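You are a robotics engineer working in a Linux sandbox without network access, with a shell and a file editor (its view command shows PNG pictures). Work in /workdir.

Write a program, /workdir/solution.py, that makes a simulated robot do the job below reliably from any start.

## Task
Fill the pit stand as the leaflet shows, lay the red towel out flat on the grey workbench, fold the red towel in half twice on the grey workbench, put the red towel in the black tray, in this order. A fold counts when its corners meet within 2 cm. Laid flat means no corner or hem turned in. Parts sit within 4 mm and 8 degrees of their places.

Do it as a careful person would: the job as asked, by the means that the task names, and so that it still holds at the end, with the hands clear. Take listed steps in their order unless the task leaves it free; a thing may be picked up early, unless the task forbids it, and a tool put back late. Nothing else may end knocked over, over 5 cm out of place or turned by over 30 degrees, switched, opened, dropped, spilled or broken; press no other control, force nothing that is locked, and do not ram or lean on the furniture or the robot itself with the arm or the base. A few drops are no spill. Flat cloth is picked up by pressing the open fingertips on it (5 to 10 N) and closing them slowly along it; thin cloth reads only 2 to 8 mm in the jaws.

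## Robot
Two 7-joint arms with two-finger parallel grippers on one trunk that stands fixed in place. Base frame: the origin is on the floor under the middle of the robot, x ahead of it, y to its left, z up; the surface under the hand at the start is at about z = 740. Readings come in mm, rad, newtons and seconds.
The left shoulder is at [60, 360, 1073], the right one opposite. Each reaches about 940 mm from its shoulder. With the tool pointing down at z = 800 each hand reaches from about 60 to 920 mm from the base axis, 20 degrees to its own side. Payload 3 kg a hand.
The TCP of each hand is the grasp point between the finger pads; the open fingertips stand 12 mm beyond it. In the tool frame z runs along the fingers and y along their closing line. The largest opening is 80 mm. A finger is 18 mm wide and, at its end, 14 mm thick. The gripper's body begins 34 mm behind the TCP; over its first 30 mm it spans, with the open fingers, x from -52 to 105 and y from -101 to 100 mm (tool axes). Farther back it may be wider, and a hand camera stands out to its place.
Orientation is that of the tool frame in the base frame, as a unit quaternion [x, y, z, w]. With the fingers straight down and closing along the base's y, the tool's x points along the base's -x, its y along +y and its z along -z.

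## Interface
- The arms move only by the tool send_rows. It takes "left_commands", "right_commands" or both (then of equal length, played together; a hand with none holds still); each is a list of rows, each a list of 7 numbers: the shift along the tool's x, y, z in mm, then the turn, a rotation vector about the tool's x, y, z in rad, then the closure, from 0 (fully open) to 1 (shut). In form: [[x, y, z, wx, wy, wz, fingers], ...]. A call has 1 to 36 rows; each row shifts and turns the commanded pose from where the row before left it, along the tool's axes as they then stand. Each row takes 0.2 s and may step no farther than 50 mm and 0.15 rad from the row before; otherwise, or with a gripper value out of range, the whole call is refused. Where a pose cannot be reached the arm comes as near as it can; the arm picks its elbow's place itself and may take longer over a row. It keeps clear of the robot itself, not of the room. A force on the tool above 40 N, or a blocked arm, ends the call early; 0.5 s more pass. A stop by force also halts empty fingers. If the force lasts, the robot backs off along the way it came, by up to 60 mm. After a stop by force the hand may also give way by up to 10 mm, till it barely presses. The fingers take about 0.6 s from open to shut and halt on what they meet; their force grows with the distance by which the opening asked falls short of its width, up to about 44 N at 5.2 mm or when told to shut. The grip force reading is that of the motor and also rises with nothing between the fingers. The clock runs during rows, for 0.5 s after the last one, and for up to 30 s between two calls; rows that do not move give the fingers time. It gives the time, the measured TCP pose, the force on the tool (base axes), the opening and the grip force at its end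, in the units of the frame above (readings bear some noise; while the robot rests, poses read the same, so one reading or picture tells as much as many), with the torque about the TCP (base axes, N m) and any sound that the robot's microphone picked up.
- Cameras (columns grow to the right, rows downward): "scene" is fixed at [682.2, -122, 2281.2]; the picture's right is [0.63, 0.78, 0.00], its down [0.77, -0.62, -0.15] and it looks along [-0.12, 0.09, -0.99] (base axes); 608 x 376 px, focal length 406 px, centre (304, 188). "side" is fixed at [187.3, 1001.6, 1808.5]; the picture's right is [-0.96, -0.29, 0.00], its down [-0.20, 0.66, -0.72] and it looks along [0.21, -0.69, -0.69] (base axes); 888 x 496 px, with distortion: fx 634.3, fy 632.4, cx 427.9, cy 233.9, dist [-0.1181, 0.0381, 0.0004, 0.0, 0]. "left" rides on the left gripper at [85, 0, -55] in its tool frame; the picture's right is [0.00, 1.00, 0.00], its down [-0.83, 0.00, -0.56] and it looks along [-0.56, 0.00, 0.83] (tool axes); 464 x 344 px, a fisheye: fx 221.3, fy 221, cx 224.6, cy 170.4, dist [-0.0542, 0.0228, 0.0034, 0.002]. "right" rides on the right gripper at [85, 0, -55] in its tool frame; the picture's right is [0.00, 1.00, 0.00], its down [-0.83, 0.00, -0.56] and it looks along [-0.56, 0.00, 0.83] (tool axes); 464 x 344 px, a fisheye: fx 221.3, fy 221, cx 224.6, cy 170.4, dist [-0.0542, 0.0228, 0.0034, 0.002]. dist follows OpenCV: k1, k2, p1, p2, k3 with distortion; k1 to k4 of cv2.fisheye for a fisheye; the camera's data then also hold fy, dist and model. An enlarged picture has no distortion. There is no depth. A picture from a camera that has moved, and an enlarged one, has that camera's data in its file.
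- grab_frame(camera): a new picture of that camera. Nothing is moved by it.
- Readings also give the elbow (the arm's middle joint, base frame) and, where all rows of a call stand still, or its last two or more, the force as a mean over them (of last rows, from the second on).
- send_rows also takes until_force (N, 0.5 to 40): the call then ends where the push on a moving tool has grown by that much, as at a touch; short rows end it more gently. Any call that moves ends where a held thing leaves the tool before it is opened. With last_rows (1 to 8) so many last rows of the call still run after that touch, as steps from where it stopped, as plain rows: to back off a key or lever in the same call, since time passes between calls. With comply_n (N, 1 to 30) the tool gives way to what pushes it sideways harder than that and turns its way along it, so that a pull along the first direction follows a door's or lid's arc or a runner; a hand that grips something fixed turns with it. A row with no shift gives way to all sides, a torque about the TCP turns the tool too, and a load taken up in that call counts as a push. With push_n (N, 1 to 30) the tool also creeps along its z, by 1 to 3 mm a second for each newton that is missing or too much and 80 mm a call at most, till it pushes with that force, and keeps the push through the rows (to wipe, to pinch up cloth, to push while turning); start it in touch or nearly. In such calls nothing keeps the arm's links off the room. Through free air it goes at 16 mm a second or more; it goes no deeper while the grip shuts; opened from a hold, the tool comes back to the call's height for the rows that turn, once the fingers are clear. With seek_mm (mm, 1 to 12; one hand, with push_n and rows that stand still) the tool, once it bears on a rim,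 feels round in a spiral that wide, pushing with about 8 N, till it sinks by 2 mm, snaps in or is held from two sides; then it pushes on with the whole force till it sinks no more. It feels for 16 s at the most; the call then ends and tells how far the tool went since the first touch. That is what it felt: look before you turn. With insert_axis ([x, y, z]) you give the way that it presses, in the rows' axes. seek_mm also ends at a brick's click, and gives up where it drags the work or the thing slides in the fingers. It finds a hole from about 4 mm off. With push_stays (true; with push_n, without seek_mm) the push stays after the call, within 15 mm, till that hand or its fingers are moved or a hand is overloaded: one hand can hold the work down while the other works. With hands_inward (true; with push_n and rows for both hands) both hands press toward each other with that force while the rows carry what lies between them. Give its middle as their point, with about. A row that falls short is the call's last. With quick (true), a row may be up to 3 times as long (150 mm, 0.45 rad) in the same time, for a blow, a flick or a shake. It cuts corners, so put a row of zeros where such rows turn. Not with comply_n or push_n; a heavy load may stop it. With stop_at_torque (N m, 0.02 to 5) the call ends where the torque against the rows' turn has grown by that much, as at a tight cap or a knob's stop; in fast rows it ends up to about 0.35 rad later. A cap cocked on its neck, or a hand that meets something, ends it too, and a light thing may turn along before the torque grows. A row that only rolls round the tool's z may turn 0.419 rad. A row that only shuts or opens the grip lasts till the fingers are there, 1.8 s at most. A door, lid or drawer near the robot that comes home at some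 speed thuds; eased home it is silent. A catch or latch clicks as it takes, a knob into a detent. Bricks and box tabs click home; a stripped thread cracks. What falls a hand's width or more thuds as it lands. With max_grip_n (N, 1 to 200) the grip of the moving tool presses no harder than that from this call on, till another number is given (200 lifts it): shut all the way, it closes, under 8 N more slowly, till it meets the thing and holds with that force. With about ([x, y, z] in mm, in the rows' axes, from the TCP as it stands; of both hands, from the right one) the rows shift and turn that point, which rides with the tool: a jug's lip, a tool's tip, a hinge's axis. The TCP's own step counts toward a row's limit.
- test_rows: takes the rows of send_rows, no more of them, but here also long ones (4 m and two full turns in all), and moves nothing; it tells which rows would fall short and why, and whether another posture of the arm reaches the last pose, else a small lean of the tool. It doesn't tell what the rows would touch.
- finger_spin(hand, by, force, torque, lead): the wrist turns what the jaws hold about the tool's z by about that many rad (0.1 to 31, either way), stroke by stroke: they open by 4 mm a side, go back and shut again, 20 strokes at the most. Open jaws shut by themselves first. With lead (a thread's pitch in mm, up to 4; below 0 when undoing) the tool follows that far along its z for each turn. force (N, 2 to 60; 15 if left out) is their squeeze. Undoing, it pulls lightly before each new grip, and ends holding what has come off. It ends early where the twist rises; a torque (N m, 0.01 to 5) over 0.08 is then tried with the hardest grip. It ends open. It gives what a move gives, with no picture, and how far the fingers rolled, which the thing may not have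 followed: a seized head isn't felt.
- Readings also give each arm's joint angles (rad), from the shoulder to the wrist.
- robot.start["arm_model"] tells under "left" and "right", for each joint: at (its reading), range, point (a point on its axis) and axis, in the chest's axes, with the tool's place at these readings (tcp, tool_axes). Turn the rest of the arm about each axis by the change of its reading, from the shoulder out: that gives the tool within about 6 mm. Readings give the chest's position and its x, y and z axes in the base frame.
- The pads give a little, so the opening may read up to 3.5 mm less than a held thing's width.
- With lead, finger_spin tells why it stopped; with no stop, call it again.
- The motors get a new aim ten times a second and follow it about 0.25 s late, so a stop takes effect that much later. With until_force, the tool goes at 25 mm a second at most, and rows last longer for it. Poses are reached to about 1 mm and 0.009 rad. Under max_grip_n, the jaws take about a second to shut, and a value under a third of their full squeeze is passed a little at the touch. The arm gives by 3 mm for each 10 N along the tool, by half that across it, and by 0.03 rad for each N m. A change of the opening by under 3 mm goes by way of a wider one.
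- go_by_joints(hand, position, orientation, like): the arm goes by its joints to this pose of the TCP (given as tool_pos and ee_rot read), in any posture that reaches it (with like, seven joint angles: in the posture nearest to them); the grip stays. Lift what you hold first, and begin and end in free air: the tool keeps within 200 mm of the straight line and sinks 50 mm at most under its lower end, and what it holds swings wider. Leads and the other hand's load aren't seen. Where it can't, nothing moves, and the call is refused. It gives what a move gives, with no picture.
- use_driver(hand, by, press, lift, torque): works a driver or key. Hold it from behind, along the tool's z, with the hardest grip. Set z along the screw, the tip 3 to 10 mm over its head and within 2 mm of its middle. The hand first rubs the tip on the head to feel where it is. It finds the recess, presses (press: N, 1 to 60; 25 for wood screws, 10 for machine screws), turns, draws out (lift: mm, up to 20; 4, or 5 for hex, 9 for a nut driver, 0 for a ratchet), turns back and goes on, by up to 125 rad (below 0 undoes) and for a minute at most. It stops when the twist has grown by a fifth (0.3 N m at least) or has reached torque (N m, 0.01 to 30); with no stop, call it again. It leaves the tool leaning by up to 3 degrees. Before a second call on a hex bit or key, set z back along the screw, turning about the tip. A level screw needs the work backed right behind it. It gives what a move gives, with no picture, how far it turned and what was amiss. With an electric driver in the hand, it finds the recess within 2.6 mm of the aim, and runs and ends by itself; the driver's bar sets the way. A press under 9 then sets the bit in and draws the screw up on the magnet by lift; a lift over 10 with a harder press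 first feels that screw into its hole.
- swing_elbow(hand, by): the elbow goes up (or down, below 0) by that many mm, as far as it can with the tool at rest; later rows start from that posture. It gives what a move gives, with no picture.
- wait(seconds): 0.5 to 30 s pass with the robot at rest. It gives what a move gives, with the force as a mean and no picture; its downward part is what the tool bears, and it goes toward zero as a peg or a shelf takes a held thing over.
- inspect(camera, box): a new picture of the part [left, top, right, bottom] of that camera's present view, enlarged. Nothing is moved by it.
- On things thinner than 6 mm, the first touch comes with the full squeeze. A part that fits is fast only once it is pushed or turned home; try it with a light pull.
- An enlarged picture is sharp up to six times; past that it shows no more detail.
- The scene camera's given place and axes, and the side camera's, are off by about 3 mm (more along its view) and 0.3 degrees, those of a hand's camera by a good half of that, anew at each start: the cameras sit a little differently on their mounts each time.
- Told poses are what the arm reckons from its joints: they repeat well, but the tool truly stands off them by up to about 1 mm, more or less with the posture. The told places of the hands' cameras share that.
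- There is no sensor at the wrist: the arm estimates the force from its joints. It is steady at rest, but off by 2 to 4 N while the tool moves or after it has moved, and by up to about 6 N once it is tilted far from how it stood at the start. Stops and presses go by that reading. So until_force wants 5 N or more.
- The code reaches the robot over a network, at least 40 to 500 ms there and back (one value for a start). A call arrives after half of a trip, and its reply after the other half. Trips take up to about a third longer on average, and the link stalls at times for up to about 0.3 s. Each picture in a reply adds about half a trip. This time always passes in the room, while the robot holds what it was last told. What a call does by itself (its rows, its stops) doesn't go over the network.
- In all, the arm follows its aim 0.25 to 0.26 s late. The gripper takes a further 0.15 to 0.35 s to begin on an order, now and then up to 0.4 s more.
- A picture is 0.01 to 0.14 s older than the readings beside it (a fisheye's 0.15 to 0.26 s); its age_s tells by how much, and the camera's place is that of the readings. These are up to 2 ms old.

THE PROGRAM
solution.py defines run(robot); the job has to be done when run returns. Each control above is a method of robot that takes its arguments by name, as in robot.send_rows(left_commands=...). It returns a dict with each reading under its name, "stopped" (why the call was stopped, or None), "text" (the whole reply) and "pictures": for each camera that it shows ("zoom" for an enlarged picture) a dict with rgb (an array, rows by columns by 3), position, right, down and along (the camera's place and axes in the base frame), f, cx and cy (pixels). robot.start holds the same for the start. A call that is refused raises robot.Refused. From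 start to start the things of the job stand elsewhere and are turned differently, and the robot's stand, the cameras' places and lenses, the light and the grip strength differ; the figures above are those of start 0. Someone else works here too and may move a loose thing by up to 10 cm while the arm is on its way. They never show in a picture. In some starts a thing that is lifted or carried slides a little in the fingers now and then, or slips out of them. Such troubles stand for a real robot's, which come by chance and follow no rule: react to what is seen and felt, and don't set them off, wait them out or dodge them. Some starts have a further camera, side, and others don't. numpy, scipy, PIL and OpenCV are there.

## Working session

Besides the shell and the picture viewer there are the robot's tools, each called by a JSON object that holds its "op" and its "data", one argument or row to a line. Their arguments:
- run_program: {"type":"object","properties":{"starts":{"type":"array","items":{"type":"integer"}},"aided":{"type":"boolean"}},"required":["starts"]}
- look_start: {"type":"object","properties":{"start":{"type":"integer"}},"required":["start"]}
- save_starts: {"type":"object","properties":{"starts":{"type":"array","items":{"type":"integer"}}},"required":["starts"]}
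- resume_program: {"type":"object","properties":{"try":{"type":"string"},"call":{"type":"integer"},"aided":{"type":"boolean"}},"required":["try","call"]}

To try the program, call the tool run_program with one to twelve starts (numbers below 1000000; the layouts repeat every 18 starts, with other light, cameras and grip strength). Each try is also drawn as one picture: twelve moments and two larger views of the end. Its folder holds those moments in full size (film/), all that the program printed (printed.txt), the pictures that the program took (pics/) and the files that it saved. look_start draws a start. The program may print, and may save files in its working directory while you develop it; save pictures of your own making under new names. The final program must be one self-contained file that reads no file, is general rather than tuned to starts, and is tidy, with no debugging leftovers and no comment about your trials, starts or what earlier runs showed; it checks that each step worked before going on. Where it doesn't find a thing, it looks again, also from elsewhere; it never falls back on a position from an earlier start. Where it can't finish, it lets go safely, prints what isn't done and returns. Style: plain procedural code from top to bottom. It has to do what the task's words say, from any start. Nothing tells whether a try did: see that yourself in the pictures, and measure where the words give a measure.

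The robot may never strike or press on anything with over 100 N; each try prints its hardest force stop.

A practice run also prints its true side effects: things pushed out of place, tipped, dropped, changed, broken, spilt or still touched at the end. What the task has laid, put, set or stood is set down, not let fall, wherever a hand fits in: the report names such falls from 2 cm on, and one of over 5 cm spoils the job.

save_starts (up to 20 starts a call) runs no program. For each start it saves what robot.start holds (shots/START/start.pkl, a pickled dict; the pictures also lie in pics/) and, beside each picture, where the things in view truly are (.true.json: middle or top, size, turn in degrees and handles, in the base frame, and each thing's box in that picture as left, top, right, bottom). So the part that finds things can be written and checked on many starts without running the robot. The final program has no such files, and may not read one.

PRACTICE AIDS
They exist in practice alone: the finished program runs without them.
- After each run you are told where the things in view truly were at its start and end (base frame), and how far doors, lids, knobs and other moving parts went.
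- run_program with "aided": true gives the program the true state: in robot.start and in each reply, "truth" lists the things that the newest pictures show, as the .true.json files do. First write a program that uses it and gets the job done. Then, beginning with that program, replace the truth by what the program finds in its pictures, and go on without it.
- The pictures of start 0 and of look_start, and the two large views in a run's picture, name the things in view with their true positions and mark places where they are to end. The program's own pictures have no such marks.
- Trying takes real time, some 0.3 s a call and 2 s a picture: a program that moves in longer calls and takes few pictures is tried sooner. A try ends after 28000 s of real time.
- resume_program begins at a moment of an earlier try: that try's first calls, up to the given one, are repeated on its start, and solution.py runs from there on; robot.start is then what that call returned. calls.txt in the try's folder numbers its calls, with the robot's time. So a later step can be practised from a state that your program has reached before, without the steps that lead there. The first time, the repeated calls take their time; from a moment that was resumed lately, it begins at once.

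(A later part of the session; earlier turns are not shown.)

{"op": "resume_program", "data": {
  "try": "034_start123",
  "call": 228,
  "aided": true
}}

```text
start 123: the program ran to its end; ended at 493 s after 73 calls; force stops 0; side effects: towel tray was pushed out of place; picture: runs/036_start123/film.png
truly, at the start (base frame, mm): pit stand middle [351.0, 114.0, 751.0], turned -102.0 degrees; red oil tube middle [364.0, 268.0, 779.0], turned 78.0 degrees; yellow oil tube middle [423.0, 361.0, 779.0], turned -43.0 degrees; green oil tube middle [670.0, 334.0, 753.0], turned -80.0 degrees; hard case battery middle [648.0, 236.0, 769.0], turned -18.0 degrees; hard case battery middle [614.0, 44.0, 769.0], turned 69.0 degrees; purple nut driver middle [496.0, 190.0, 754.0], turned -90.0 degrees; orange nut driver middle [496.0, 286.0, 754.0], turned -90.0 degrees; teal nut driver middle [496.0, 94.0, 754.0], turned -90.0 degrees; pink nut driver middle [496.0, 238.0, 754.0], turned -90.0 degrees; silver nut driver middle [496.0, 142.0, 754.0], turned -90.0 degrees; red towel middle [692.0, -433.0, 758.0], its own corners [[673.0, -415.0, 743.0], [582.0, -474.0, 743.0], [805.0, -529.0, 744.0], [739.0, -288.0, 744.0]], 37% lying open; grey workbench top [670.0, -60.0, 740.0], turned 90.0 degrees; towel tray top [413.0, -332.0, 744.0], turned -93.0 degrees; pit kit board middle [530.0, 190.0, 743.0], turned -90.0 degrees; orange t-shirt middle [670.0, 434.0, 775.0], its own corners (two of the hem, then the upper outer ends) [[674.0, 515.0, 742.0], [693.0, 439.0, 741.0], [571.0, 418.0, 741.0], [743.0, 495.0, 743.0]], the middle of its top edge [617.0, 342.0, 742.0], 17% lying open
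truly, at the end (base frame, mm): pit stand middle [350.0, 115.0, 751.0], turned -102.0 degrees; red oil tube middle [364.0, 268.0, 779.0], turned 78.0 degrees; yellow oil tube middle [423.0, 361.0, 779.0], turned -43.0 degrees; green oil tube middle [670.0, 334.0, 753.0], turned -80.0 degrees; hard case battery middle [648.0, 236.0, 769.0], turned -18.0 degrees; hard case battery middle [359.0, 28.0, 774.0], turned 78.0 degrees; purple nut driver middle [496.0, 190.0, 754.0], turned -90.0 degrees; orange nut driver middle [496.0, 286.0, 754.0], turned -90.0 degrees; teal nut driver middle [496.0, 94.0, 754.0], turned -90.0 degrees; pink nut driver middle [496.0, 238.0, 754.0], turned -90.0 degrees; silver nut driver middle [496.0, 142.0, 754.0], turned -90.0 degrees; red towel middle [560.0, -91.0, 755.0], its own corners [[649.0, -29.0, 756.0], [643.0, -39.0, 750.0], [641.0, -41.0, 743.0], [642.0, -27.0, 770.0]], 27% lying open; grey workbench top [670.0, -60.0, 740.0], turned 90.0 degrees; towel tray top [413.0, -487.0, 744.0], turned -94.0 degrees
```

```bash
cd /workdir; r=$(ls -td runs/* | head -1); echo $r; grep -E "TOWEL|touch|pressed|pinched|TROUBLE" $r/log.txt | cut -c1-150
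```

```text
runs/036_start123
 404.7 #240 TOWEL seen 0.52 top 760.0 [[328, -46, 760], [630, -42, 758], [630, -42, 743], [317, -42, 745]] [  0.  12. 302. 302. 313. 313.]
 415.9 #245 TOWEL top_0 0.52 top 760.0 [[328, -46, 760], [630, -42, 758], [630, -42, 743], [317, -42, 745]] [  0.  12. 302. 302. 313. 313.]
 419.2 #248 TOWEL top_3 0.52 top 760.0 [[328, -46, 760], [630, -42, 758], [630, -42, 743], [317, -42, 745]] [  0.  12. 302. 302. 313. 313.]
 438.2 #257 pinched [('right', (90, 0), np.float64(756.9), 8.6)]
 438.2 #258 TOWEL pinched 0.5 top 771.0 [[333, -41, 768], [618, -37, 758], [617, -37, 743], [319, -56, 743]] [  1.  21. 284. 285. 299. 300.]
 442.6 #262 TOWEL mid 0.28 top 825.0 [[547, -37, 822], [612, -34, 758], [611, -34, 743], [522, -45, 796]] [ 1. 26. 64. 65. 90. 91.]
 444.7 #264 TOWEL goal_right 0.26 top 796.0 [[606, -24, 787], [627, -37, 757], [627, -38, 743], [582, -32, 765]] [ 1. 25. 25. 25. 45. 45.]
 444.7 #265 TOWEL end 0.26 top 796.0 [[606, -24, 787], [627, -37, 757], [627, -38, 743], [582, -32, 765]] [ 1. 25. 25. 25. 45. 45.]
 450.8 #268 TOWEL after_right 0.27 top 789.0 [[634, -25, 756], [628, -36, 751], [627, -38, 743], [627, -24, 770]] [ 2.  7. 12. 13. 14. 15.]
 456.2 #270 touch 753.6000480128674 [-2.8 -1.4  2.6]
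 457.4 #271 pressed pat 752.6000480128674 [-3.  -2.3  4.2]
 459.4 #273 TOWEL pat 0.27 top 788.0 [[634, -25, 756], [628, -36, 750], [627, -38, 743], [627, -24, 770]] [ 2.  7. 12. 13. 14. 15.]
 464.6 #275 touch 753.4000480140201 [-0.7 -1.6  1.7]
 466.4 #276 pressed wipex 752.5000480143083 [-3.7  1.4  5. ]
 468.5 #278 TOWEL wipex 0.27 top 788.0 [[646, -26, 757], [640, -36, 751], [639, -39, 743], [640, -25, 770]] [ 3.  6. 11. 12. 14. 15.]
 473.9 #280 touch 753.8000480128674 [-0.9 -1.1  3.2]
 475.7 #281 pressed wipey 752.9001200318085 [-0.1  2.6  4.1]
 477.7 #283 TOWEL wipey 0.27 top 788.0 [[649, -37, 757], [642, -47, 751], [641, -49, 743], [643, -36, 770]] [ 2.  6. 11. 12. 13. 14.]
 483.6 #285 touch 754.800024007034 [-1.  -0.7  4.3]
 485.4 #286 pressed wipez 754.4000480140201 [-0.6 -2.5  3.2]
 487.6 #288 TOWEL wipez 0.27 top 787.0 [[649, -29, 756], [643, -39, 750], [641, -41, 743], [642, -27, 770]] [ 3.  7. 12. 12. 14. 14.]
 491.8 #296 TOWEL seen 0.27 top 787.0 [[649, -29, 756], [643, -39, 750], [641, -41, 743], [642, -27, 770]] [ 3.  7. 12. 12. 14. 14.]
```

```bash
cd /workdir; ls; ls src; wc src/*.py; cat mk; ls runs | tail -30
```

```text
__pycache__
mk
pics
runs
shots
solution.py
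src
start0
tmp
a_core.py
b_cam.py
c_fit.py
d_scene.py
dev.py
e_stand.py
f_cloth.py
g_towel.py
h_run.py
shim.py
x0.py
x1.py
x2.py
x3.py
x4.py
x5.py
   523   2776  22487 src/a_core.py
    94    455   4163 src/b_cam.py
   245   1616  12884 src/c_fit.py
   288   1701  14579 src/d_scene.py
    51    203   2992 src/dev.py
   554   3359  27246 src/e_stand.py
   145    868   7067 src/f_cloth.py
   536   3394  27022 src/g_towel.py
    25    107    975 src/h_run.py
    18    236   2639 src/shim.py
   106    401   6255 src/x0.py
     6     15    228 src/x1.py
    22     59   1371 src/x2.py
     3      9    143 src/x3.py
     5     14    199 src/x4.py
    11     34    779 src/x5.py
  2632  15247 131029 total
#!/bin/bash
cd /workdir; : > solution.py; for p in "$@"; do cat src/$p.py >> solution.py; done; python3 -m py_compile solution.py
032_start91
032_start93
032_start95
032_start96
032_start97
032_start98
033_start108
033_start109
033_start110
033_start111
033_start112
033_start113
033_start114
033_start115
033_start116
033_start117
033_start118
033_start119
034_start108
034_start109
034_start117
034_start119
034_start120
034_start121
034_start122
034_start123
034_start124
034_start125
035_start123
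036_start123
```

```bash
cd /workdir; cat src/g_towel.py
```

```text
# ---------------------------------------------------------------- handling the towel

INSET = 16.0
PINCH_HOVER = 110.0
GENTLE_GRIP = 15.0
HANG = 250.0
RUN_UP = 225.0
# By the layers that are pinched at a hem (0: only the topmost, away from the hem): the opening, the hand's slant,
# and the height from which the fingertips feel their way down.
PINCH_OPENING = {0: 28.0, 1: 44.0, 2: 44.0, 4: 60.0}
SLANT = {0: 0.0, 1: 4.5, 2: 9.0, 4: 13.5}
FEEL_FROM = {0: 22.0, 1: 10.0, 2: 10.0, 4: 16.0}
# By the layers that are folded over: how far short of their goal the fingers stop, since they have gathered some cloth,
# and how far to the side, since the upper layers shift back in the next fold and on the way into the tray.
GATHERED = {1: {'left': 38.0, 'right': 30.0}, 2: {'left': 26.0, 'right': 26.0}}
FOLD_OFFSET = {1: {'left': 11.0, 'right': 3.0}, 2: {'left': -7.0, 'right': -7.0}}
# Gathering a hem draws the towel over the bench. By the layers: how far it was drawn, and how far the stroke moves on.
DRAWN = 12.0
MAKE_UP = {1: ((-1, 8, 16), (31, 4, -4)), 2: ((-8, 4, 20, 32), (28, 16, -16, -28))}
# A slide of the tray is a shift along x and y and a turn about its middle. So far off its place the tray may be left.
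TRAY_PLAY = np.array([18.0, 18.0, 8.0])


def strokes(path, outward, onward, layers, every=1, slants=0.0, **notes):
    """The ways for a hand to pinch so many layers at a hem and take its fingertips along a path.

    One finger comes down beside the hem, on its outward side; the hand slants so that this finger reaches the bench.
    A slant is a level vector: where the hand's top goes, and by how many degrees. In the end the hand leaves onward
    and upward. The planner gets only every so many poses of the path.
    """
    options, outward, slants = [], np.broadcast_to(outward, np.shape(path)), np.zeros(np.shape(path)) + slants
    slants[0] = SLANT[layers] * outward[0]
    for side, lean in itertools.product((-90, 90), (0, -8, 8, -16, 16, -24, 22)):
        course = [shift(place) @ turn(np.cross(UP, slant), length(slant))
                  @ pointing_down(np.zeros(3), heading(out) + side, lean) @ shift(0, 0, -12)
                  for place, out, slant in zip(path, outward, slants)]
        poses = [raised(course[0], PINCH_HOVER), *course[::every], shift(22 * onward + 80 * UP) @ course[-1]]
        options.append(dict(notes, opening=PINCH_OPENING[layers], course=np.array(course), onward=onward, lean=(side, lean),
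                            poses=poses, cost=(abs(lean) + length(slants[-1])) / 8))
    return options


def plan_strokes(options, ignore=()):
    """The best way for each of the hands to make one of its strokes; None if there is none."""
    opening = next(iter(options.values()))[0]['opening']
    if len(options) == 2:
        best = best_pair(options, opening, ignore)
        return best and {hand: best[hand] for hand in HANDS}
    (hand, choices), = options.items()
    ways = ways_to_do(hand, choices, opening, ignore, S['parked'][OTHER[hand]])
    return {hand: ways[0]} if ways else None


def cheapest(plans):
    return min(filter(None, plans), key=lambda plan: sum(stroke['cost'] for stroke in plan.values()), default=None)


def plan_for_either_hand(options):
    return cheapest(plan_strokes({hand: options}) for hand in HANDS)


def go_by_corner(hand, stroke, towel):
    """Shifts the stroke to where the hand sees the corner that it is to pinch."""
    stroke['shifted'] = corner_shift(hand, towel, stroke['corner'], np.zeros(3))
    stroke['course'] = shift(stroke['shifted']) @ stroke['course']


def go_by_goal(hand, stroke, towel):
    """Shifts a fold's stroke to where the hand sees its goal; that also tells how much cloth the fingers hold."""
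    expected, onward = stroke['shifted'] - DRAWN * stroke['onward'], stroke['onward']
    offset = corner_shift(hand, towel, stroke['goal'], expected) - expected
    offset += (np.interp(DRAWN - offset @ onward, *MAKE_UP[towel['layers']]) - offset @ onward) * onward
    stroke['course'] = shift(offset) @ stroke['course']


def pinch(plan, towel, above):
    """Pinches the towel where the planned strokes begin; the fingertips feel their way down from so far above."""
    park('left')
    if 'right' not in plan:
        park('right')
    for hand in reversed(plan):
        travel(hand, plan[hand]['joints'][0])
    move({hand: [stroke['opening']] for hand, stroke in plan.items()})
    for hand, stroke in plan.items():
        go_by_corner(hand, stroke, towel)
    tools = {hand: stroke['course'][0] @ shift(0, 0, -above) for hand, stroke in plan.items()}
    move({hand: [raised(tool, 20), tool] for hand, tool in tools.items()}, pace=20.0)
    for hand, stroke in plan.items():
        corner_shift(hand, towel, stroke['corner'], stroke['shifted'])
    S['strokes'] = {hand: stroke['course'][:1] for hand, stroke in plan.items()}
    for force, wider in ((7.0, 0), (9.0, 8), (10.0, 16)):
        move({hand: int(3 + 0.4 * above) * [plan[hand]['opening'] + wider] + 6 * [0.0] for hand in tools},
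             push_n=force, max_grip_n=GENTLE_GRIP)
        log('pinched', [(h, plan[h]['lean'], pose_of(h)[2, 3], width_of(h)) for h in tools])
        tools = {hand: tool for hand, tool in tools.items() if width_of(hand) < 1.0}
        if not tools:
            return
        move({hand: [pose_of(hand) @ shift(0, 0, -8), plan[hand]['opening'] + wider + 8] for hand in tools})
    raise Trouble('the fingers do not catch the towel')


def follow(plan, *stretch, pace=25.0):
    """Takes the pinched towel along a stretch of the planned strokes; tells whether it is still in the fingers."""
    S['strokes'] = {hand: stroke['course'] for hand, stroke in plan.items()}
    move({hand: stroke['course'][slice(*stretch)] for hand, stroke in plan.items()}, pace=pace)
    return min(map(width_of, plan)) > 1.0


def release(plan, sense=1):
    """Opens the fingers gently, tips the gathered hem over and rises."""
    move({hand: [width_of(hand) + wider for wider in (6, 13, 20)] for hand in plan})
    S['strokes'] = {}
    move({hand: [shift(sense * on * stroke['onward'] + up * UP) @ pose_of(hand) for on, up in ((0, 6), (22, 12), (22, 80))]
          for hand, stroke in plan.items()}, pace=15.0)


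def set_towel_down():
    """Takes what the fingers hold of the towel to the end of their strokes, and lets go of it there."""
    if S['strokes']:
        passed = max(length(place_of(course - pose_of(hand))).argmin() for hand, course in S['strokes'].items())
        move({hand: course[passed:] for hand, course in S['strokes'].items()}, pace=20.0, may_stop=True)
        move({hand: [20.0, 32.0] for hand in S['strokes']}, may_stop=True)
        S['strokes'] = {}
    for hand in HANDS:
        rise(hand)


# ---------------------------------------------------------------- folding

def arc(begin, end):
    """The way of a hem that is folded over. It comes down at a low angle, so that the cloth stays taut."""
    angle = np.linspace(0, np.pi, 13)[:, None]
    left = (1 + np.cos(angle)) / 2
    return end - left * (end - begin) + np.minimum(0.38 * np.sin(angle), 0.55 * left) * length(end - begin) * UP


def fold_strokes(corners, layers, inset=INSET):
    """Each hand's ways to fold one layer from right to left, or two layers away from the robot."""
    corners = np.roll(corners, layers - 2, 0)
    options = {}
    for hand, (corner, goal, beside, across) in (('left', corners[[0, 3, 1, 2]]), ('right', corners[[1, 2, 0, 3]])):
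        onward, offset = unit(goal - corner), FOLD_OFFSET[layers][hand] * unit(corners[1] - corners[0])
        path = arc(corner + INSET * onward + inset * unit(beside - corner),
                   goal + offset - GATHERED[layers][hand] * onward + inset * unit(across - goal) + (2 * LAYER * layers - 1) * UP)
        options[hand] = strokes(path, -onward, onward, layers, 6, corner=corner, goal=goal)
    return options


def plan_fold(corners, layers):
    """The strokes of a fold, or None. Where room is short, they begin farther from the corners, or one hand folds alone."""
    plan = plan_strokes(fold_strokes(corners, layers))
    for inset in (32, 56):
        options = fold_strokes(corners, layers, inset)
        plan = plan or (plan_strokes(options) if layers == 1 else plan_for_either_hand(options['left']))
    return plan


def fold(towel):
    """Folds the towel in half; on the way the hands look where the corners have to go."""
    plan = plan_fold(quadrangle(towel), towel['layers'])
    if not plan:
        S['sheet'] = None
        return lay_flat(towel)
    pinch(plan, towel, FEEL_FROM[towel['layers']])
    peek('pinched')
    if not follow(plan, 1, 5):
        follow(plan, 3, None, -1)
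        return release(plan, -1)
    follow(plan, 5, 9)
    S['folds'] += 1
    S['corners laid'] = [(stroke['goal'], 0.0) for stroke in plan.values()]
    for hand, stroke in plan.items():
        go_by_goal(hand, stroke, towel)
    peek('mid')
    follow(plan, 9, None, pace=15.0)
    for hand, stroke in plan.items():
        look(hand, carry(shift(stroke['goal'] - 10 * stroke['onward']), ring(45, 0))); tw('goal_' + hand)
    peek('end')
    release(plan)
    for hand, stroke in plan.items():
        look(hand, carry(shift(stroke['goal'] - 10 * stroke['onward']), ring(60, 0))); tw('after_' + hand)
    if towel['layers'] == 2: experiment(plan)


# ---------------------------------------------------------------- making room

def edge_of(pose, size=TOWEL_SIZE):
    corners = rectangle(pose, size)
    return np.linspace(corners, np.roll(corners, 1, 0), 12).reshape(-1, 3)


def slid_tray(slide):
    """The tray's pose when it is slid so from its own place."""
    x, y, angle = slide - S['tray slid']
    return shift(x, y, 0) @ S['poses']['tray'] @ turn(UP, angle)


@contextlib.contextmanager
def supposing_tray(slide):
    """Lets the planner suppose for a while that the tray is slid so."""
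    tray = S['poses']['tray']
    note('tray', 'tray', slid_tray(slide))
    yield
    note('tray', 'tray', tray)


def tray_aside(edges):
    """How far to the right of its place the tray has to be to clear each of the edges; infinite if the bench ends before."""
    tray = slid_tray(0)
    most = carry(inverse(S['poses']['bench']), solid_of('tray', tray))[:, 1].min() + BENCH_SIZE[1] / 2 - 10
    asides = np.arange(0, max(most, 1), 10)
    local = (edges + asides[:, None, None, None] * (0, 1, 0) - place_of(tray)) @ tray[:3, :3]
    enough = length(np.maximum(np.abs(local[..., :2]) - TRAY_SIZE / 2, 0)).min(-1) > 40
    return np.where(enough.any(0), asides[enough.argmax(0)], np.inf)


def can_fold_on(sheet, aside, size):
    """Tells whether both folds can be made on a towel of this size."""
    with supposing_tray((0, -aside, 0)):
        return (plan_strokes(fold_strokes(rectangle(sheet @ shift(6, size[1] / 2 - 74, 0), (size[0], 148)), 2))
                and plan_strokes(fold_strokes(rectangle(sheet @ shift(6, 0, 0), size), 1)))


def choose_sheet():
    """Where the towel is to be laid flat."""
    middle = place_of(S['poses']['bench'])
    sheets = np.array([shift(at_height(middle + (x, y, 0), CLOTH_Z)) @ turn(UP, angle)
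                       for x in range(-250, -120, 10) for y in range(-280, -60, 10) for angle in range(-16, 17, 8)])
    edges = np.array([edge_of(sheet) for sheet in sheets])
    aside = tray_aside(edges)
    balls = np.vstack([carry(pointing_down((x, 146, 14), 90, 8), HAND_BALLS[:, :3]) for x in (-135, 122)])
    balls = np.array([carry(sheet, balls) for sheet in sheets])
    hand_room = np.min([(distance_to(name, balls) - np.tile(HAND_BALLS[:, 3], 2)).min(1)
                        for name in S['obstacles'] if name != 'tray'], 0)
    room = free_room(edges, ['tray']).min(1)
    room_ahead = free_room(edges + (HANG - 150) * sheets[:, None, :3, 0], ['tray']).min(1)
    cost = (length((place_of(sheets) - (530, -90, CLOTH_Z)) / 70) ** 2 + [abs(heading(sheet[:3, 0]) + 5) / 8 for sheet in sheets]
            + 3 * gap_cost(room - 6) + np.maximum(30 - hand_room, 0) / 4 + 8 * (hand_room < 0) + np.maximum(-room_ahead, 0) / 5
            + 2 * (aside > 0) + aside / 60 + 50 * (room < 6))
    likely = []
    while len(likely) < 20 and np.isfinite(cost.min()):
        likely.append(cost.argmin())
        cost += 5 * (length(edges - edges[likely[-1]]).max(1) < 20)
    for spare, best in itertools.product(((30, 12), (14, 8), (2, 2)), likely):
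        if can_fold_on(sheets[best], aside[best], TOWEL_SIZE + spare):
            log('sheet', spare, likely.index(best), place_of(sheets[best]) - middle, round(heading(sheets[best][:3, 0])), 'aside', aside[best], 'room %.0f hand %.0f' % (room[best], hand_room[best]))
            return sheets[best]
    raise Trouble('there is no room to lay the towel flat')


def find_tray(views):
    """Finds the tray anew in the first of the views that shows it; gives the slide from where it was thought to be."""
    before = S['poses']['tray']
    for view in views:
        pose, share = refine(view, SHAPES['tray'], before, ON_THE_LEVEL, 5.0)
        log('tray share', view['camera'], share, place_of(pose - before))
        if share < 0.55:
            pose = find_large(view, 'tray') if 'along' not in view else None
        if pose is not None:
            note('tray', 'tray', pose)
            return np.array([*place_of(pose - before)[:2], wrap(heading(pose[:3, 0]) - heading(before[:3, 0]), 90)])
    raise Trouble('the tray is not seen')


def depth_in_tray(places):
    """How far inside the tray's rim the places are."""
    return (TRAY_SIZE / 2 - np.abs(carry(inverse(S['poses']['tray']), places)[..., :2])).min(-1)


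def look_at_tray(hand):
    return find_tray(itertools.chain([look(hand, solid_of('tray', S['poses']['tray']))], clear_views()))


def slide_tray(slide, towel):
    """Takes the tray by its rim, clear of the towel, and slides it till it is so far from its own place."""
    stages = np.linspace(S['tray slid'], slide, 3)
    trays, options = np.array([slid_tray(stage) for stage in stages]), []
    for quarter, half in enumerate(np.tile(TRAY_SIZE / 2, 2)):
        sides = trays @ turn(UP, 90 * quarter) @ shift(half + 3.5, 0, 18)
        dislike = (3 * abs(sides[0, :3, 1] @ unit(place_of(sides[-1] - sides[0])))
                   + max(35 - length((towel['rim'] - place_of(sides[0]))[:, :2]).min(), 0) / 2)
        options += [dict(o, cost=o['cost'] + dislike, outward=way(90 * quarter))
                    for o in strokes(place_of(sides), sides[:, :3, 0], np.zeros(3), 0)]
    plan = plan_strokes({'right': options}, ['tray'])
    if not plan:
        raise Trouble('the tray cannot be slid')
    park('left')
    travel('right', plan['right']['joints'][0])
    move({'right': [26.0]})
    if length(look_at_tray('right')) > 25 or length(joints_of('right') - plan['right']['joints'][0]) > 0.3:
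        return
    on_rim = inverse(trays[0]) @ plan['right']['course'][0]
    begin = S['poses']['tray'] @ on_rim
    move({'right': [raised(begin, 20)]}, pace=20.0)
    if lower_to_touch('right', begin, 8.0) and pose_of('right')[2, 3] > begin[2, 3] + 6:
        raise Trouble('the hand met something at the rim of the tray')
    course = [slid_tray(stage) @ shift(-5 * plan['right']['outward']) @ on_rim for stage in stages[1:]]
    for steps in ([8.0, 0.0, 0.0, 0.0], course, [18.0], [raised(course[-1], 80)]):
        move({'right': steps}, pace=12.0, may_stop=True, max_grip_n=200.0)
    note('tray', 'tray', slid_tray(slide))
    S['tray slid'] = stages[-1]
    S['tray slid'] += look_at_tray('right')
    log('tray slid', S['tray slid'], 'asked', np.array(slide))


# ---------------------------------------------------------------- laying the towel flat

def corner_pinch(corner, toward, layers):
    """Where to pinch a corner, and the way out across the hem that runs most nearly in that direction."""
    hem, other = sorted(corner['hems'], key=lambda hem: -hem @ toward)
    inward = unit(other - (other @ hem) * hem)
    return corner['place'] + INSET * (1 if layers else 2) * (inward + hem * (1 + max(other @ hem, 0))), -inward


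def drag(towel, corner, layers, path, above):
    """Takes a corner along a path, which is reckoned from where it lies; False if no hand can."""
    options = []
    for toward in corner['hems']:
        begin, outward = corner_pinch(corner, toward, layers)
        options += strokes(begin + [np.zeros(3), *path], outward, outward, layers, corner=corner['place'])
    plan = plan_for_either_hand(options)
    if plan:
        log('drag', list(plan), path[-1])
        pinch(plan, towel, above)
        follow(plan, 1, None)
        release(plan)
        S['corners laid'] = [(corner['place'] + path[-1], corner['doubt'] - 1)]
    return bool(plan)


def drag_closer(towel, corner, layers):
    """Pulls the towel by a corner toward the near left of its place, into the left hand's reach; False if that is no use.

    A pull across the towel only turns the corner over, so it uses up more of the patience.
    """
    by = carry(S['sheet'], (-40, 110, 0)) - corner['place']
    by = unit(by) * min(length(by), np.clip(length((corner['place'] - shoulder('left'))[:2]) - 750, 80, 260))
    path = [45 * UP, 0.8 * by + 40 * UP, by + 3 * UP]
    if S['drags'] > 5 or length(by) < 50 or not drag(towel, corner, layers, path, FEEL_FROM[layers]):
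        return False
    S['drags'] += 1 if by @ (corner['place'] - towel['rim'].mean(0)) > 0 else 3
    return True


def shake_out(towel):
    """Lifts a folded or bunched towel high by one layer of a corner and trails it onto its place; False if no hand can."""
    def doubt(corner):
        return corner['doubt'] / 2 - corner['place'] @ way(45) / 60 + (S['shakes'] + S['troubles']) * S['chance'].random()

    for corner, side in itertools.product(sorted(towel['corners'], key=doubt), (1, -1)):
        top, end = carry(S['sheet'], [(190, -110 * side, 400), (-100, 110 * side, 10)]) - corner['place']
        if drag(towel, corner, 0, [250 * UP, top, end], 45.0 if depth_in_tray(corner['place']) > -60 else FEEL_FROM[0]):
            S['shakes'], S['drags'] = S['shakes'] + 1, 0
            return True
    return False


def plan_spread(sheet, corners, layers):
    """The strokes that lift the towel by two corners, let it hang and draw it down onto the bench; or None.

    They go farther than the towel is long: the drag pulls out pleats, and a hem that has turned under.
    """
    across = corners['left']['place'] - corners['right']['place']
    options, span, ahead = {}, length(across) - 2 * INSET, sheet[:3, 0]
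    for hand in HANDS:
        begin, outward = corner_pinch(corners[hand], -SIDE[hand] * across, layers)
        slack, taut = SIDE[hand] * min(span - 20, 230) / 2, SIDE[hand] * (TOWEL_SIZE[1] / 2 - INSET - 1.5)
        path = carry(sheet, [(HANG, slack, 330), (HANG, taut, 330), (HANG - 4, taut, 295), (HANG - 70, taut, 245),
                             (65, taut, 140), (-40, taut, 45), (-114, taut, 3)])
        outward = 2 * [outward] + 7 * [np.sign(outward @ np.cross(across, UP)) * ahead]
        options[hand] = [option for last in (0, 14) for option in strokes(
            [begin, begin + 170 * UP, *path], outward, -ahead, layers, 2,
            np.outer((0, 0, -22, -22, -22, -18, -10, 0, last), ahead), corner=corners[hand]['place'])]
    return plan_strokes(options)


def spread(towel, corners, layers):
    """Spreads the towel by two corners; False if the hands can't."""
    plan = plan_spread(S['sheet'], corners, layers)
    if not plan:
        return False
    log('spread', layers)
    pinch(plan, towel, FEEL_FROM[layers])
    S['spreads'], S['drags'] = S['spreads'] + 1, 0
    follow(plan, 1, 3, pace=30.0)
    if move({hand: [plan[hand]['course'][3]] for hand in HANDS}, pace=5.0, may_stop=True, until_force=7.0):
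        for hand, stroke in plan.items():
            short = place_of(pose_of(hand) - stroke['course'][3])
            stroke['course'] = shift(short + 2 * unit(short)) @ stroke['course']
    follow(plan, 4, None)
    log('pinched widths', width_of('left'), width_of('right'))
    release(plan)
    S['corners laid'] = [(place_of(stroke['course'][-1]) + 25 * stroke['onward'], corners[hand]['doubt'] + 0.5)
                         for hand, stroke in plan.items()]
    return True


def lay_flat(towel):
    """One step toward a flat towel: makes room, pulls it within reach, or spreads it by two corners."""
    if S['sheet'] is None:
        S['sheet'] = choose_sheet()
    S['folds'], S['in tray'] = None, False
    if depth_in_tray(towel['rim']).max() > 20:
        if not shake_out(towel):
            raise Trouble('no hand can take the towel off the tray')
        return None
    if level_distance('tray', edge_of(S['sheet'])).min() < 22:
        aside = tray_aside(edge_of(S['sheet'])[None])[0]
        if np.isinf(aside):
            S['sheet'] = None
            raise Trouble('the tray is in the way')
        return slide_tray((0, -aside, 0), towel)
    if S['spreads'] and towel['size'].max() < 230 and shake_out(towel):
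        return None

    def doubt(pair):
        across = pair[0]['place'] - pair[1]['place']
        return (pair[0]['doubt'] + pair[1]['doubt'] + max(length(across) - 335, 150 - length(across), 0) / 10
                + abs(wrap(heading(across) - 90)) / 90 + S['spreads'] * S['chance'].random())

    stacked = shortfall(towel) < 40 and towel['size'].prod() < 0.7 * TOWEL_SIZE.prod()
    layers = 0 if S['spreads'] and stacked else 1
    pairs = sorted(((doubt(pair), *pair) for pair in itertools.permutations(towel['corners'], 2)
                    if pair[0]['place'][1] > pair[1]['place'][1] - 100), key=lambda entry: entry[0])
    log('pairs', [(round(d, 1), l['place'][:2].astype(int), r['place'][:2].astype(int)) for d, l, r in pairs[:3]])
    while pairs:
        likely = [entry for entry in pairs if entry[0] < pairs[0][0] + 1.5]
        pairs = pairs[len(likely):]
        if (any(spread(towel, {'left': left, 'right': right}, layers) for _, left, right in likely)
                or any(drag_closer(towel, corner, layers) for corner in likely[0][1:])
                or S['drags'] > 5 and shake_out(towel)):
            return None
    raise Trouble('no hand can get at a corner of the towel')


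# ---------------------------------------------------------------- putting the towel away

def closed_corner(towel):
    return towel['rim'][np.argmax(towel['rim'] @ towel['pose'][:3, :3] @ way(-135))]


def diagonal(tray, place):
    """The tray's pose on the bench, with x along the diagonal that leads away from the place."""
    return min((raised_to(tray, BENCH_Z) @ turn(UP, 45 + 90 * quarter) for quarter in range(4)),
               key=lambda pose: carry(inverse(pose), place)[0])


def plan_transfer(towel, slide):
    """The stroke that draws the folded towel by its closed corner over a corner of the tray, slid so; or None.

    The open corners trail on the bench and over the rim, which keeps them together as long as the way is straight.
    """
    apex = closed_corner(towel)
    tray = diagonal(slid_tray(slide), apex)
    onward, outward = tray[:3, 0], unit(apex - towel['rim'].mean(0))
    begin = apex - 22 * outward + 6 * UP
    path = [begin, begin + 28 * UP, *carry(tray, [(x, 0, z) for x, z in PAR['path']])]
    cost = (max(385 - length((path[-1] - shoulder('right'))[:2]), 0) / 12 + abs(wrap(heading(onward) - heading(outward))) / 12
            + max(length(carry(inverse(tray), apex)[:2] + (RUN_UP, 0)) - 20, 0) + 3 * (slide is not S['tray slid']))
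    with supposing_tray(slide):
        return plan_for_either_hand([dict(option, cost=option['cost'] + cost) for slant in (0, 15) for option in strokes(
            path, 2 * [outward] + 5 * [onward], onward, 4, slants=-slant * onward, corner=apex, slide=slide)])


def slides_in_line(apex):
    """The slides after which the tray stands free, with its diagonal pointing at the towel's closed corner."""
    home = slid_tray(0)
    for bearing in range(-145, -80, 10):
        slide = np.array([*(apex + RUN_UP * way(bearing) - place_of(home))[:2], wrap(bearing + 127 - heading(home[:3, 0]), 90) + 8])
        edge = edge_of(slid_tray(slide), TRAY_SIZE)
        if free_room(np.maximum(edge, (apex[0] - 150, -np.inf, 0)), ['tray']).min() > 8 and bench_margin(edge).min() > -40:
            yield slide


def put_in_tray(towel):
    """Draws the folded towel into the tray, or first slides the tray into line."""
    plan = cheapest(plan_transfer(towel, slide) for slide in [S['tray slid'], *slides_in_line(closed_corner(towel))])
    if not plan:
        return lay_flat(towel)
    hand, = plan
    log('transfer', hand, plan[hand]['lean'], plan[hand]['cost'], plan[hand]['slide'], heading(plan[hand]['onward']), PAR['path'][1])
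    if plan[hand]['slide'] is not S['tray slid']:
        return slide_tray(plan[hand]['slide'], towel)
    pinch(plan, towel, FEEL_FROM[4])
    peek('held', hand)
    S['in tray'] = True
    follow(plan, 1, 3, pace=12.0)
    with contextlib.suppress(Trouble):
        close_view = look(hand, solid_of('tray', S['poses']['tray'])); tw('at rim')
        moved = find_tray(itertools.chain([close_view], itertools.islice(charts(), len(S['fixed']))))
        if length(moved) > 10:
            plan[hand]['course'] = shift(*moved[:2], 0) @ plan[hand]['course']
    for k in range(3, 7):
        follow(plan, k, k + 1, pace=12.0); look('scene', solid_of('tray', shift(-100 * plan[hand]['onward']) @ S['poses']['tray'])); tw('st%d' % k)
    return release(plan)


def tend_towel():
    """Looks how far the towel has got and takes the next step; tells whether all is done."""
    towel = see_towel(2 ** (S['folds'] or 0))
    tw('seen'); log('size', towel['size'], 'short %.0f' % shortfall(towel))
    with contextlib.suppress(Trouble):
        find_tray([towel['view']])
    if S['folds']:
        for k in (0, 3) if S['folds'] == 1 else (3,):
            with contextlib.suppress(Trouble):
                look_straight_down('right' if S['in tray'] else 'left', quadrangle(towel)[k]); tw('top_%d' % k)
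    if S['folds'] == 2 and PAR.get('redo', 0):
        PAR['redo'] -= 1
        lay_flat(towel)
        return False
    if lies_flat(towel):
        S.update({'folds': 0, 'spreads': 1, 'shakes': 0, 'flat size': towel['size']})
        fold(dict(towel, layers=1))
    elif S['folds'] and lies_folded(towel, S['flat size'] / (1, 2)):
        S['folds'] = 1
        fold(dict(towel, layers=2))
    elif S['folds'] != 2 or not lies_folded(towel, S['flat size'] / 2):
        lay_flat(towel)
    elif depth_in_tray(towel['rim']).max() < 0:
        put_in_tray(towel)
    elif depth_in_tray(towel['rim']).min() < -8:
        lay_flat(towel)
    elif (np.abs(S['tray slid']) > TRAY_PLAY).any():
        slide_tray((0, 0, 0), towel)
    else:
        return True
    return False


def begin_with_towel():
    forget('towel')
    S.update({'folds': None, 'spreads': 0, 'shakes': 0, 'drags': 0, 'sheet': None, 'corners laid': [], 'strokes': {},
              'tray slid': np.zeros(3), 'in tray': False})
```

```bash
cd /workdir; cat src/f_cloth.py src/h_run.py src/dev.py src/x2.py src/x4.py
```

```text
# ---------------------------------------------------------------- seeing the towel

TOWEL_SIZE = np.array([294.0, 312.0])
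LAYER = 5.5
CLOTH_Z = BENCH_Z + 5.0


def square_about(middle, reach, z):
    """The points, a mm apart, of a level square: by rows along x, by columns along y."""
    return at_height(middle, z) + np.moveaxis(np.mgrid[-reach:reach + 1, -reach:reach + 1, :1][..., 0], 0, -1)


def footprint(view, middle, reach, layers):
    """How surely the towel, so many layers thick, covers each point of a square."""
    red = coloured(cv2.GaussianBlur(balanced(view), (0, 0), 0.8), 'towel')
    return np.min([sample(red, project(view, square_about(middle, reach, BENCH_Z + z))) for z in (2, LAYER * layers)], 0)


def towel_rim(view, layers):
    """The outline of the largest red patch, anticlockwise with a point each mm; None unless all of it is seen."""
    middle, reach = place_of(S['poses']['bench']) - (0, 170, 0), 470
    mask = ndimage.binary_opening(footprint(view, middle, reach, layers) > 0.5)
    contours, _ = cv2.findContours(mask.astype(np.uint8), cv2.RETR_EXTERNAL, cv2.CHAIN_APPROX_NONE)
    if max(map(cv2.contourArea, contours), default=0) < 6000:
        return None
    rim = square_about(middle, reach, CLOTH_Z)[tuple(max(contours, key=cv2.contourArea)[:, 0].T[::-1])]
    pixels = project(view, rim)
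    if not in_picture(view, pixels).all() or not sample(ndimage.minimum_filter(view['rgb'].max(2), 9), pixels).all():
        return None
    rim = ndimage.gaussian_filter1d(rim, 1.0, axis=0, mode='wrap')
    run = np.cumsum(length(rim - np.roll(rim, 1, 0)))
    return np.column_stack([np.interp(np.arange(run[-1]), run, c, period=run[-1]) for c in rim.T])


def bend(rim, near, far):
    """By how much the outline turns left at each point, between its stretches so far before and behind it."""
    before, behind = np.roll(rim, near, 0) - np.roll(rim, far, 0), np.roll(rim, -far, 0) - np.roll(rim, -near, 0)
    return np.degrees(np.arctan2(np.cross(before, behind)[:, 2], (before * behind).sum(1)))


def corners_of(view, rim):
    """The outline's corners: place, directions of the two hems, and the doubt that it is a true corner lying flat."""
    turning, image = bend(rim, 0, 12), cv2.GaussianBlur(balanced(view), (0, 0), 1.5)
    corners = []
    for i in np.flatnonzero((turning == ndimage.maximum_filter1d(turning, 31, mode='wrap')) & (turning > 35)):
        around = np.roll(rim, -i, 0)
        hems = unit([around[28] - around[4], around[-28] - around[-4]])
        patch = sample(image, project(view, rim[i] + np.array(list(itertools.product(range(5, 32, 4), repeat=2))) @ hems))
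        doubt = (abs(bend(rim, 3, 14)[i] - 90) / 20 + abs(bend(rim, 14, 36)[i] - 90) / 25
                 + max(70 - bend(rim, 0, 6)[i], 0) / 12 + 20 * (patch[:, 1] / (patch[:, 0] + 0.01)).std())
        doubt = min([doubt] + [before for place, before in S['corners laid'] if length(place - rim[i]) < 45])
        corners.append({'place': rim[i], 'hems': hems, 'doubt': doubt})
    return corners


def towel_in(view, layers):
    """The towel as the view shows it, with its outline, its corners and the rectangle round it; or None."""
    rim = towel_rim(view, layers)
    if rim is None:
        return None
    centre, size, angle = cv2.minAreaRect(rim[:, :2].astype(np.float32))
    quarters = round(angle / 90)
    return {'view': view, 'layers': layers, 'rim': rim, 'corners': corners_of(view, rim), 'size': np.roll(size, quarters),
            'pose': shift(at_height(centre, CLOTH_Z)) @ turn(UP, angle - 90 * quarters)}


def look_down_on(pose, size):
    """The right hand's view from above of a rectangle on the bench."""
    over = at_height(place_of(pose), BENCH_Z + 230)
    go_to_one_of('right', [{'poses': [pointing_down(over - 50 * way(camera), camera, -25)], 'cost': 0}
                           for camera in range(0, 360, 30)])
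    return look('right', rectangle(pose, size + 50))


def look_straight_down(hand, place):
    """A close view of the place, with the hand's camera right above it."""
    park(OTHER[hand])
    tools = [pointing_down(np.zeros(3), camera, lean) for camera in range(0, 360, 30) for lean in (-25, -15)]
    go_to_one_of(hand, [{'poses': [shift(at_height(place, BENCH_Z + 165) - place_of(tool @ S['mount'][hand])) @ tool], 'cost': 0}
                        for tool in tools], FULL_OPENING)
    move({hand: [FULL_OPENING]})
    return look(hand, carry(shift(place), ring(70, 0)))


def clear_views():
    """Views of the towel's and the tray's part of the bench, one after the other, with the arms out of the way."""
    for hand in HANDS:
        rise(hand)
    park('left')
    if S['in tray']:
        yield look_down_on(S['poses']['tray'], TRAY_SIZE)
    park('right', off_the_bench=True)
    middle = place_of(S['poses']['bench'])[:2].astype(int)
    yield from charts(area=(middle - (450, 640), middle + (380, 300)))


def see_towel(layers):
    for view in clear_views():
        towel = towel_in(view, layers)
        if towel:
            return towel
    raise Trouble('the towel is not seen')


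def rectangle(pose, size):
    """The corners of a rectangle: near left, near right, far right, far left."""
    return carry(pose, np.array([(-1, 1, 0), (-1, -1, 0), (1, -1, 0), (1, 1, 0)]) * (*size, 0) / 2)


def quadrangle(towel):
    """The towel's four corners, each as far out as the outermost layers reach near it."""
    rim, corners = carry(inverse(towel['pose']), towel['rim']), []
    for outward in rectangle(np.eye(4), (2, 2)):
        near = rim[length(rim - rim[np.argmax(rim @ outward)]) < 25]
        corners.append(outward * ((outward * near).max(0) - 2))
    return carry(towel['pose'], corners)


def shortfall(towel):
    """How far the outline stays, at most, inside its rectangle."""
    return (towel['size'] / 2 - np.abs(carry(inverse(towel['pose']), towel['rim'])[:, :2])).min(1).max()


def lies_flat(towel):
    return towel['size'].sum() > TOWEL_SIZE.sum() + 4 - S['spreads'] / 2 and shortfall(towel) < 12


def lies_folded(towel, size):
    """Tells whether the towel is a neat rectangle of this size."""
    log('size', towel['size'] - size, 'short %.0f' % shortfall(towel))
    return np.abs(towel['size'] - size).max() < 30 + 20 * S['in tray'] and shortfall(towel) < 25 + 15 * S['in tray']


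def corner_shift(hand, towel, corner, expected):
    """How far off its place in the towel's view the hand's camera sees a corner of the towel."""
    view = look(hand, carry(shift(corner + expected), ring(min(pose_of(hand)[2, 3] - BENCH_Z + 15, 75), 0)))
    known = footprint(towel['view'], corner, 26, towel['layers'])
    misfit = cv2.matchTemplate(footprint(view, corner + expected, 54, towel['layers']), known, cv2.TM_SQDIFF) / known.size
    offset = np.array([*np.unravel_index(misfit.argmin(), misfit.shape), 28]) - 28
    log('corner', hand, offset, 'misfit %.3f' % misfit.min())
    if misfit.min() > 0.1 + 0.03 * S['troubles'] or length(offset) > 26:
        raise Trouble('the towel is no longer where it was')
    return expected + offset


# ---------------------------------------------------------------- the job

def what_is_left():
    """The steps that are not done, in their order."""
    parts = [f'seat the {part["name"]}' for part in S['parts'] if not part['seated']]
    steps = ['lay the towel flat', 'fold it once', 'fold it again', 'put it in the tray, with the tray at its place']
    return parts + steps[0 if S.get('folds') is None else S['folds'] + 1:]


def run(robot):
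    prepare(robot)
    read_cameras()
    list_parts()
    let_go_safely = free_hands
    try:
        fill_stand()
        persist(require, free_hands, 'tray')
        begin_with_towel()
        let_go_safely = set_towel_down
        persist(tend_towel, set_towel_down)
        print('The stand is filled, and the towel lies folded in the tray.')
    except Trouble as trouble:
        print(f'Stopped, because {trouble}. Not done: {"; ".join(what_is_left())}.')
    with contextlib.suppress(Trouble):
        let_go_safely()
import pickle, time
np.set_printoptions(precision=1, suppress=True, linewidth=200)
def log(*a):
    with open('log.txt','a') as f: print('%6.1f #%d'%(S['now'].get('time_s',0),S.get('ncall',0)),*a,file=f)
_call=call
def call(control,**a):
    S['ncall']=S.get('ncall',0)+1
    r=_call(control,**a)
    if control!='inspect':
        with open('joints.txt','a') as f: print(S['ncall'],r['time_s'],control[:4],*[x for h in HANDS for x in (np.round(r[h+'_joint angles'],2).tolist(),np.round(r[h+'_tool_pos']).astype(int).tolist(),r[h+'_width'],int(length(r[h+'_ft_force'])))],file=f)
    if r.get('time_s',0)>PAR.get('cap',1e9): raise TimeoutError
    for l in r['text'].split('\n'):
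        if not l.startswith(('left_','right_','time_s','chest','left joints','right joints','stops so','hardest press')) and len(l)>6 and 'of its own' not in l: log('  >>',control,l[:260])
    if r.get('truth'): S['lasttruth']=r['truth']
    for t in r.get('truth') or []:
        S.setdefault('truth',{})[t['name']]=t
    return r
def keep(v):
    S['nview']=n=S.get('nview',0)+1; v['n']=n
    pickle.dump(dict(v,truth=S.get('lasttruth'),now={k:x for k,x in S['now'].items() if k not in('pictures','text','arm_model','truth')}),open('v%03d.pkl'%n,'wb')); log('view',n,v['camera'])
    return v
_look=look; _chart=chart
def look(*a,**k): return keep(_look(*a,**k))
def chart(*a,**k): return keep(_chart(*a,**k))
import traceback
def _wrap(name,after):
    f=globals()[name]
    def g(*a,**k):
        r=f(*a,**k); after(r,*a,**k); return r
    globals()[name]=g
_wrap('find_part',lambda r,v,p,*a,**k: log('find',p['name'],v['camera'],'%.2f'%S['score'],None if r is None else (carry(r,middle_of(SHAPES[p['kind']])),r[:3,2])))
_pick=pick
def pick(*a): log('plan',S['plan']); return _pick(*a)
_wrap('look_at_held',lambda r,h: log('held',h,S['score'],'w %.1f'%width_of(h),place_of(S['held'][h][1]),S['held'][h][1][:3,2]*57.3,err(S['held'][h][0],r,pose_of(h))))
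def err(part,pose,tool):
    c=carry(pose,middle_of(SHAPES[part['kind']])); ts=[t for t in S.get('lasttruth') or [] if part['kind'] in t['name']]
    if not ts: return ''
    t=min(ts,key=lambda t:length(t['centre']-c)); tilt=np.degrees(np.arccos(np.clip(pose[2,2],-1,1)))
    return 'err %.1f %.1f %.1f / %.0f'%(*((c-t['centre'])@tool[:3,:3]),min(tilt-t['tilt'],tilt-180+t['tilt'],key=abs))
PAR={}
def tw(tag):
    t=[t for t in S.get('lasttruth') or [] if t['name']=='red towel']
    if t:
        c=np.array(t[0]['own_corners']); d=length(c[:,None,:2]-c[None,:,:2])
        log('TOWEL',tag,t[0]['lies_open'],'top',t[0]['top_z'],c.astype(int).tolist(),np.sort(d[np.triu_indices(4,1)]).round())
def peek(tag,hand=None):
    hand=hand or max(HANDS,key=lambda h:pose_of(h)[0,3]-pose_of(h)[2,3]); keep(enlarge(hand,(90,50),(360,290))); tw(tag)
def dump():
    pickle.dump({k:v for k,v in S.items() if k not in('robot','now','cameras')},open('S%d.pkl'%S['ncall'],'wb'))
_tend=globals().get('tend_towel')
def tend_towel(): log('STEP'); dump(); return _tend()
def experiment(plan):
    st=plan['left']; on=st['onward']; side=np.cross(UP,on)
    def snap(tag): look('left', carry(shift(st['goal'] - 10 * on), ring(60, 0))); tw(tag)
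    for tag,back,w in [('pat',2,0*on)]+PAR['redo']*[('wipex',14,12*on),('wipey',8,-10*side),('wipez',8,10*side)]:
        tool=shift(-back*on-(tag=='wipez')*12*side)@st['course'][-1]
        move({'left':[0.0,raised(tool,45),raised(tool,6)]},pace=15.0)
        p=pose_of('left')
        move({'left':6*[0.0]+([shift(w)@p] if w.any() else [])},pace=4.0,push_n=PAR['push'])
        log('pressed',tag,carry(pose_of('left'),(0,0,12))[2],force_on('left'))
        move({'left':[raised(pose_of('left'),60),40.0]},pace=15.0); snap(tag)
def run(robot):
    prepare(robot); read_cameras(); list_parts()
    pickle.dump(robot.start,open('start.pkl','wb'))
    h=int(robot.start['pictures']['scene']['rgb'].sum())
    PAR.update(cap=1000,redo=1,push=[4.0,7.0][h//2%2],path=[((-175,55),(-110,62),(0,50),(56,38),(68,24)),((-175,100),(-110,110),(0,80),(56,42),(68,24))][1])
    log('PAR',PAR)
    try:
        survey(); look_down_on_stand()
        for p in S['parts'][:5]:
            if centre_of(p)[1]<S['poses']['bench'][1,3]+215: persist(seat_part,free_hands,p)
        begin_with_towel(); persist(tend_towel,set_towel_down); log('DONE')
    except Exception as e: log(traceback.format_exc()); print(repr(e))
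_run=run
def run(robot):
    pickle.dump(robot.start,open('start.pkl','wb')); PAR['cap']=2000
    try: _run(robot); log('DONE')
    except Exception as e: log(traceback.format_exc()); print(repr(e))
```

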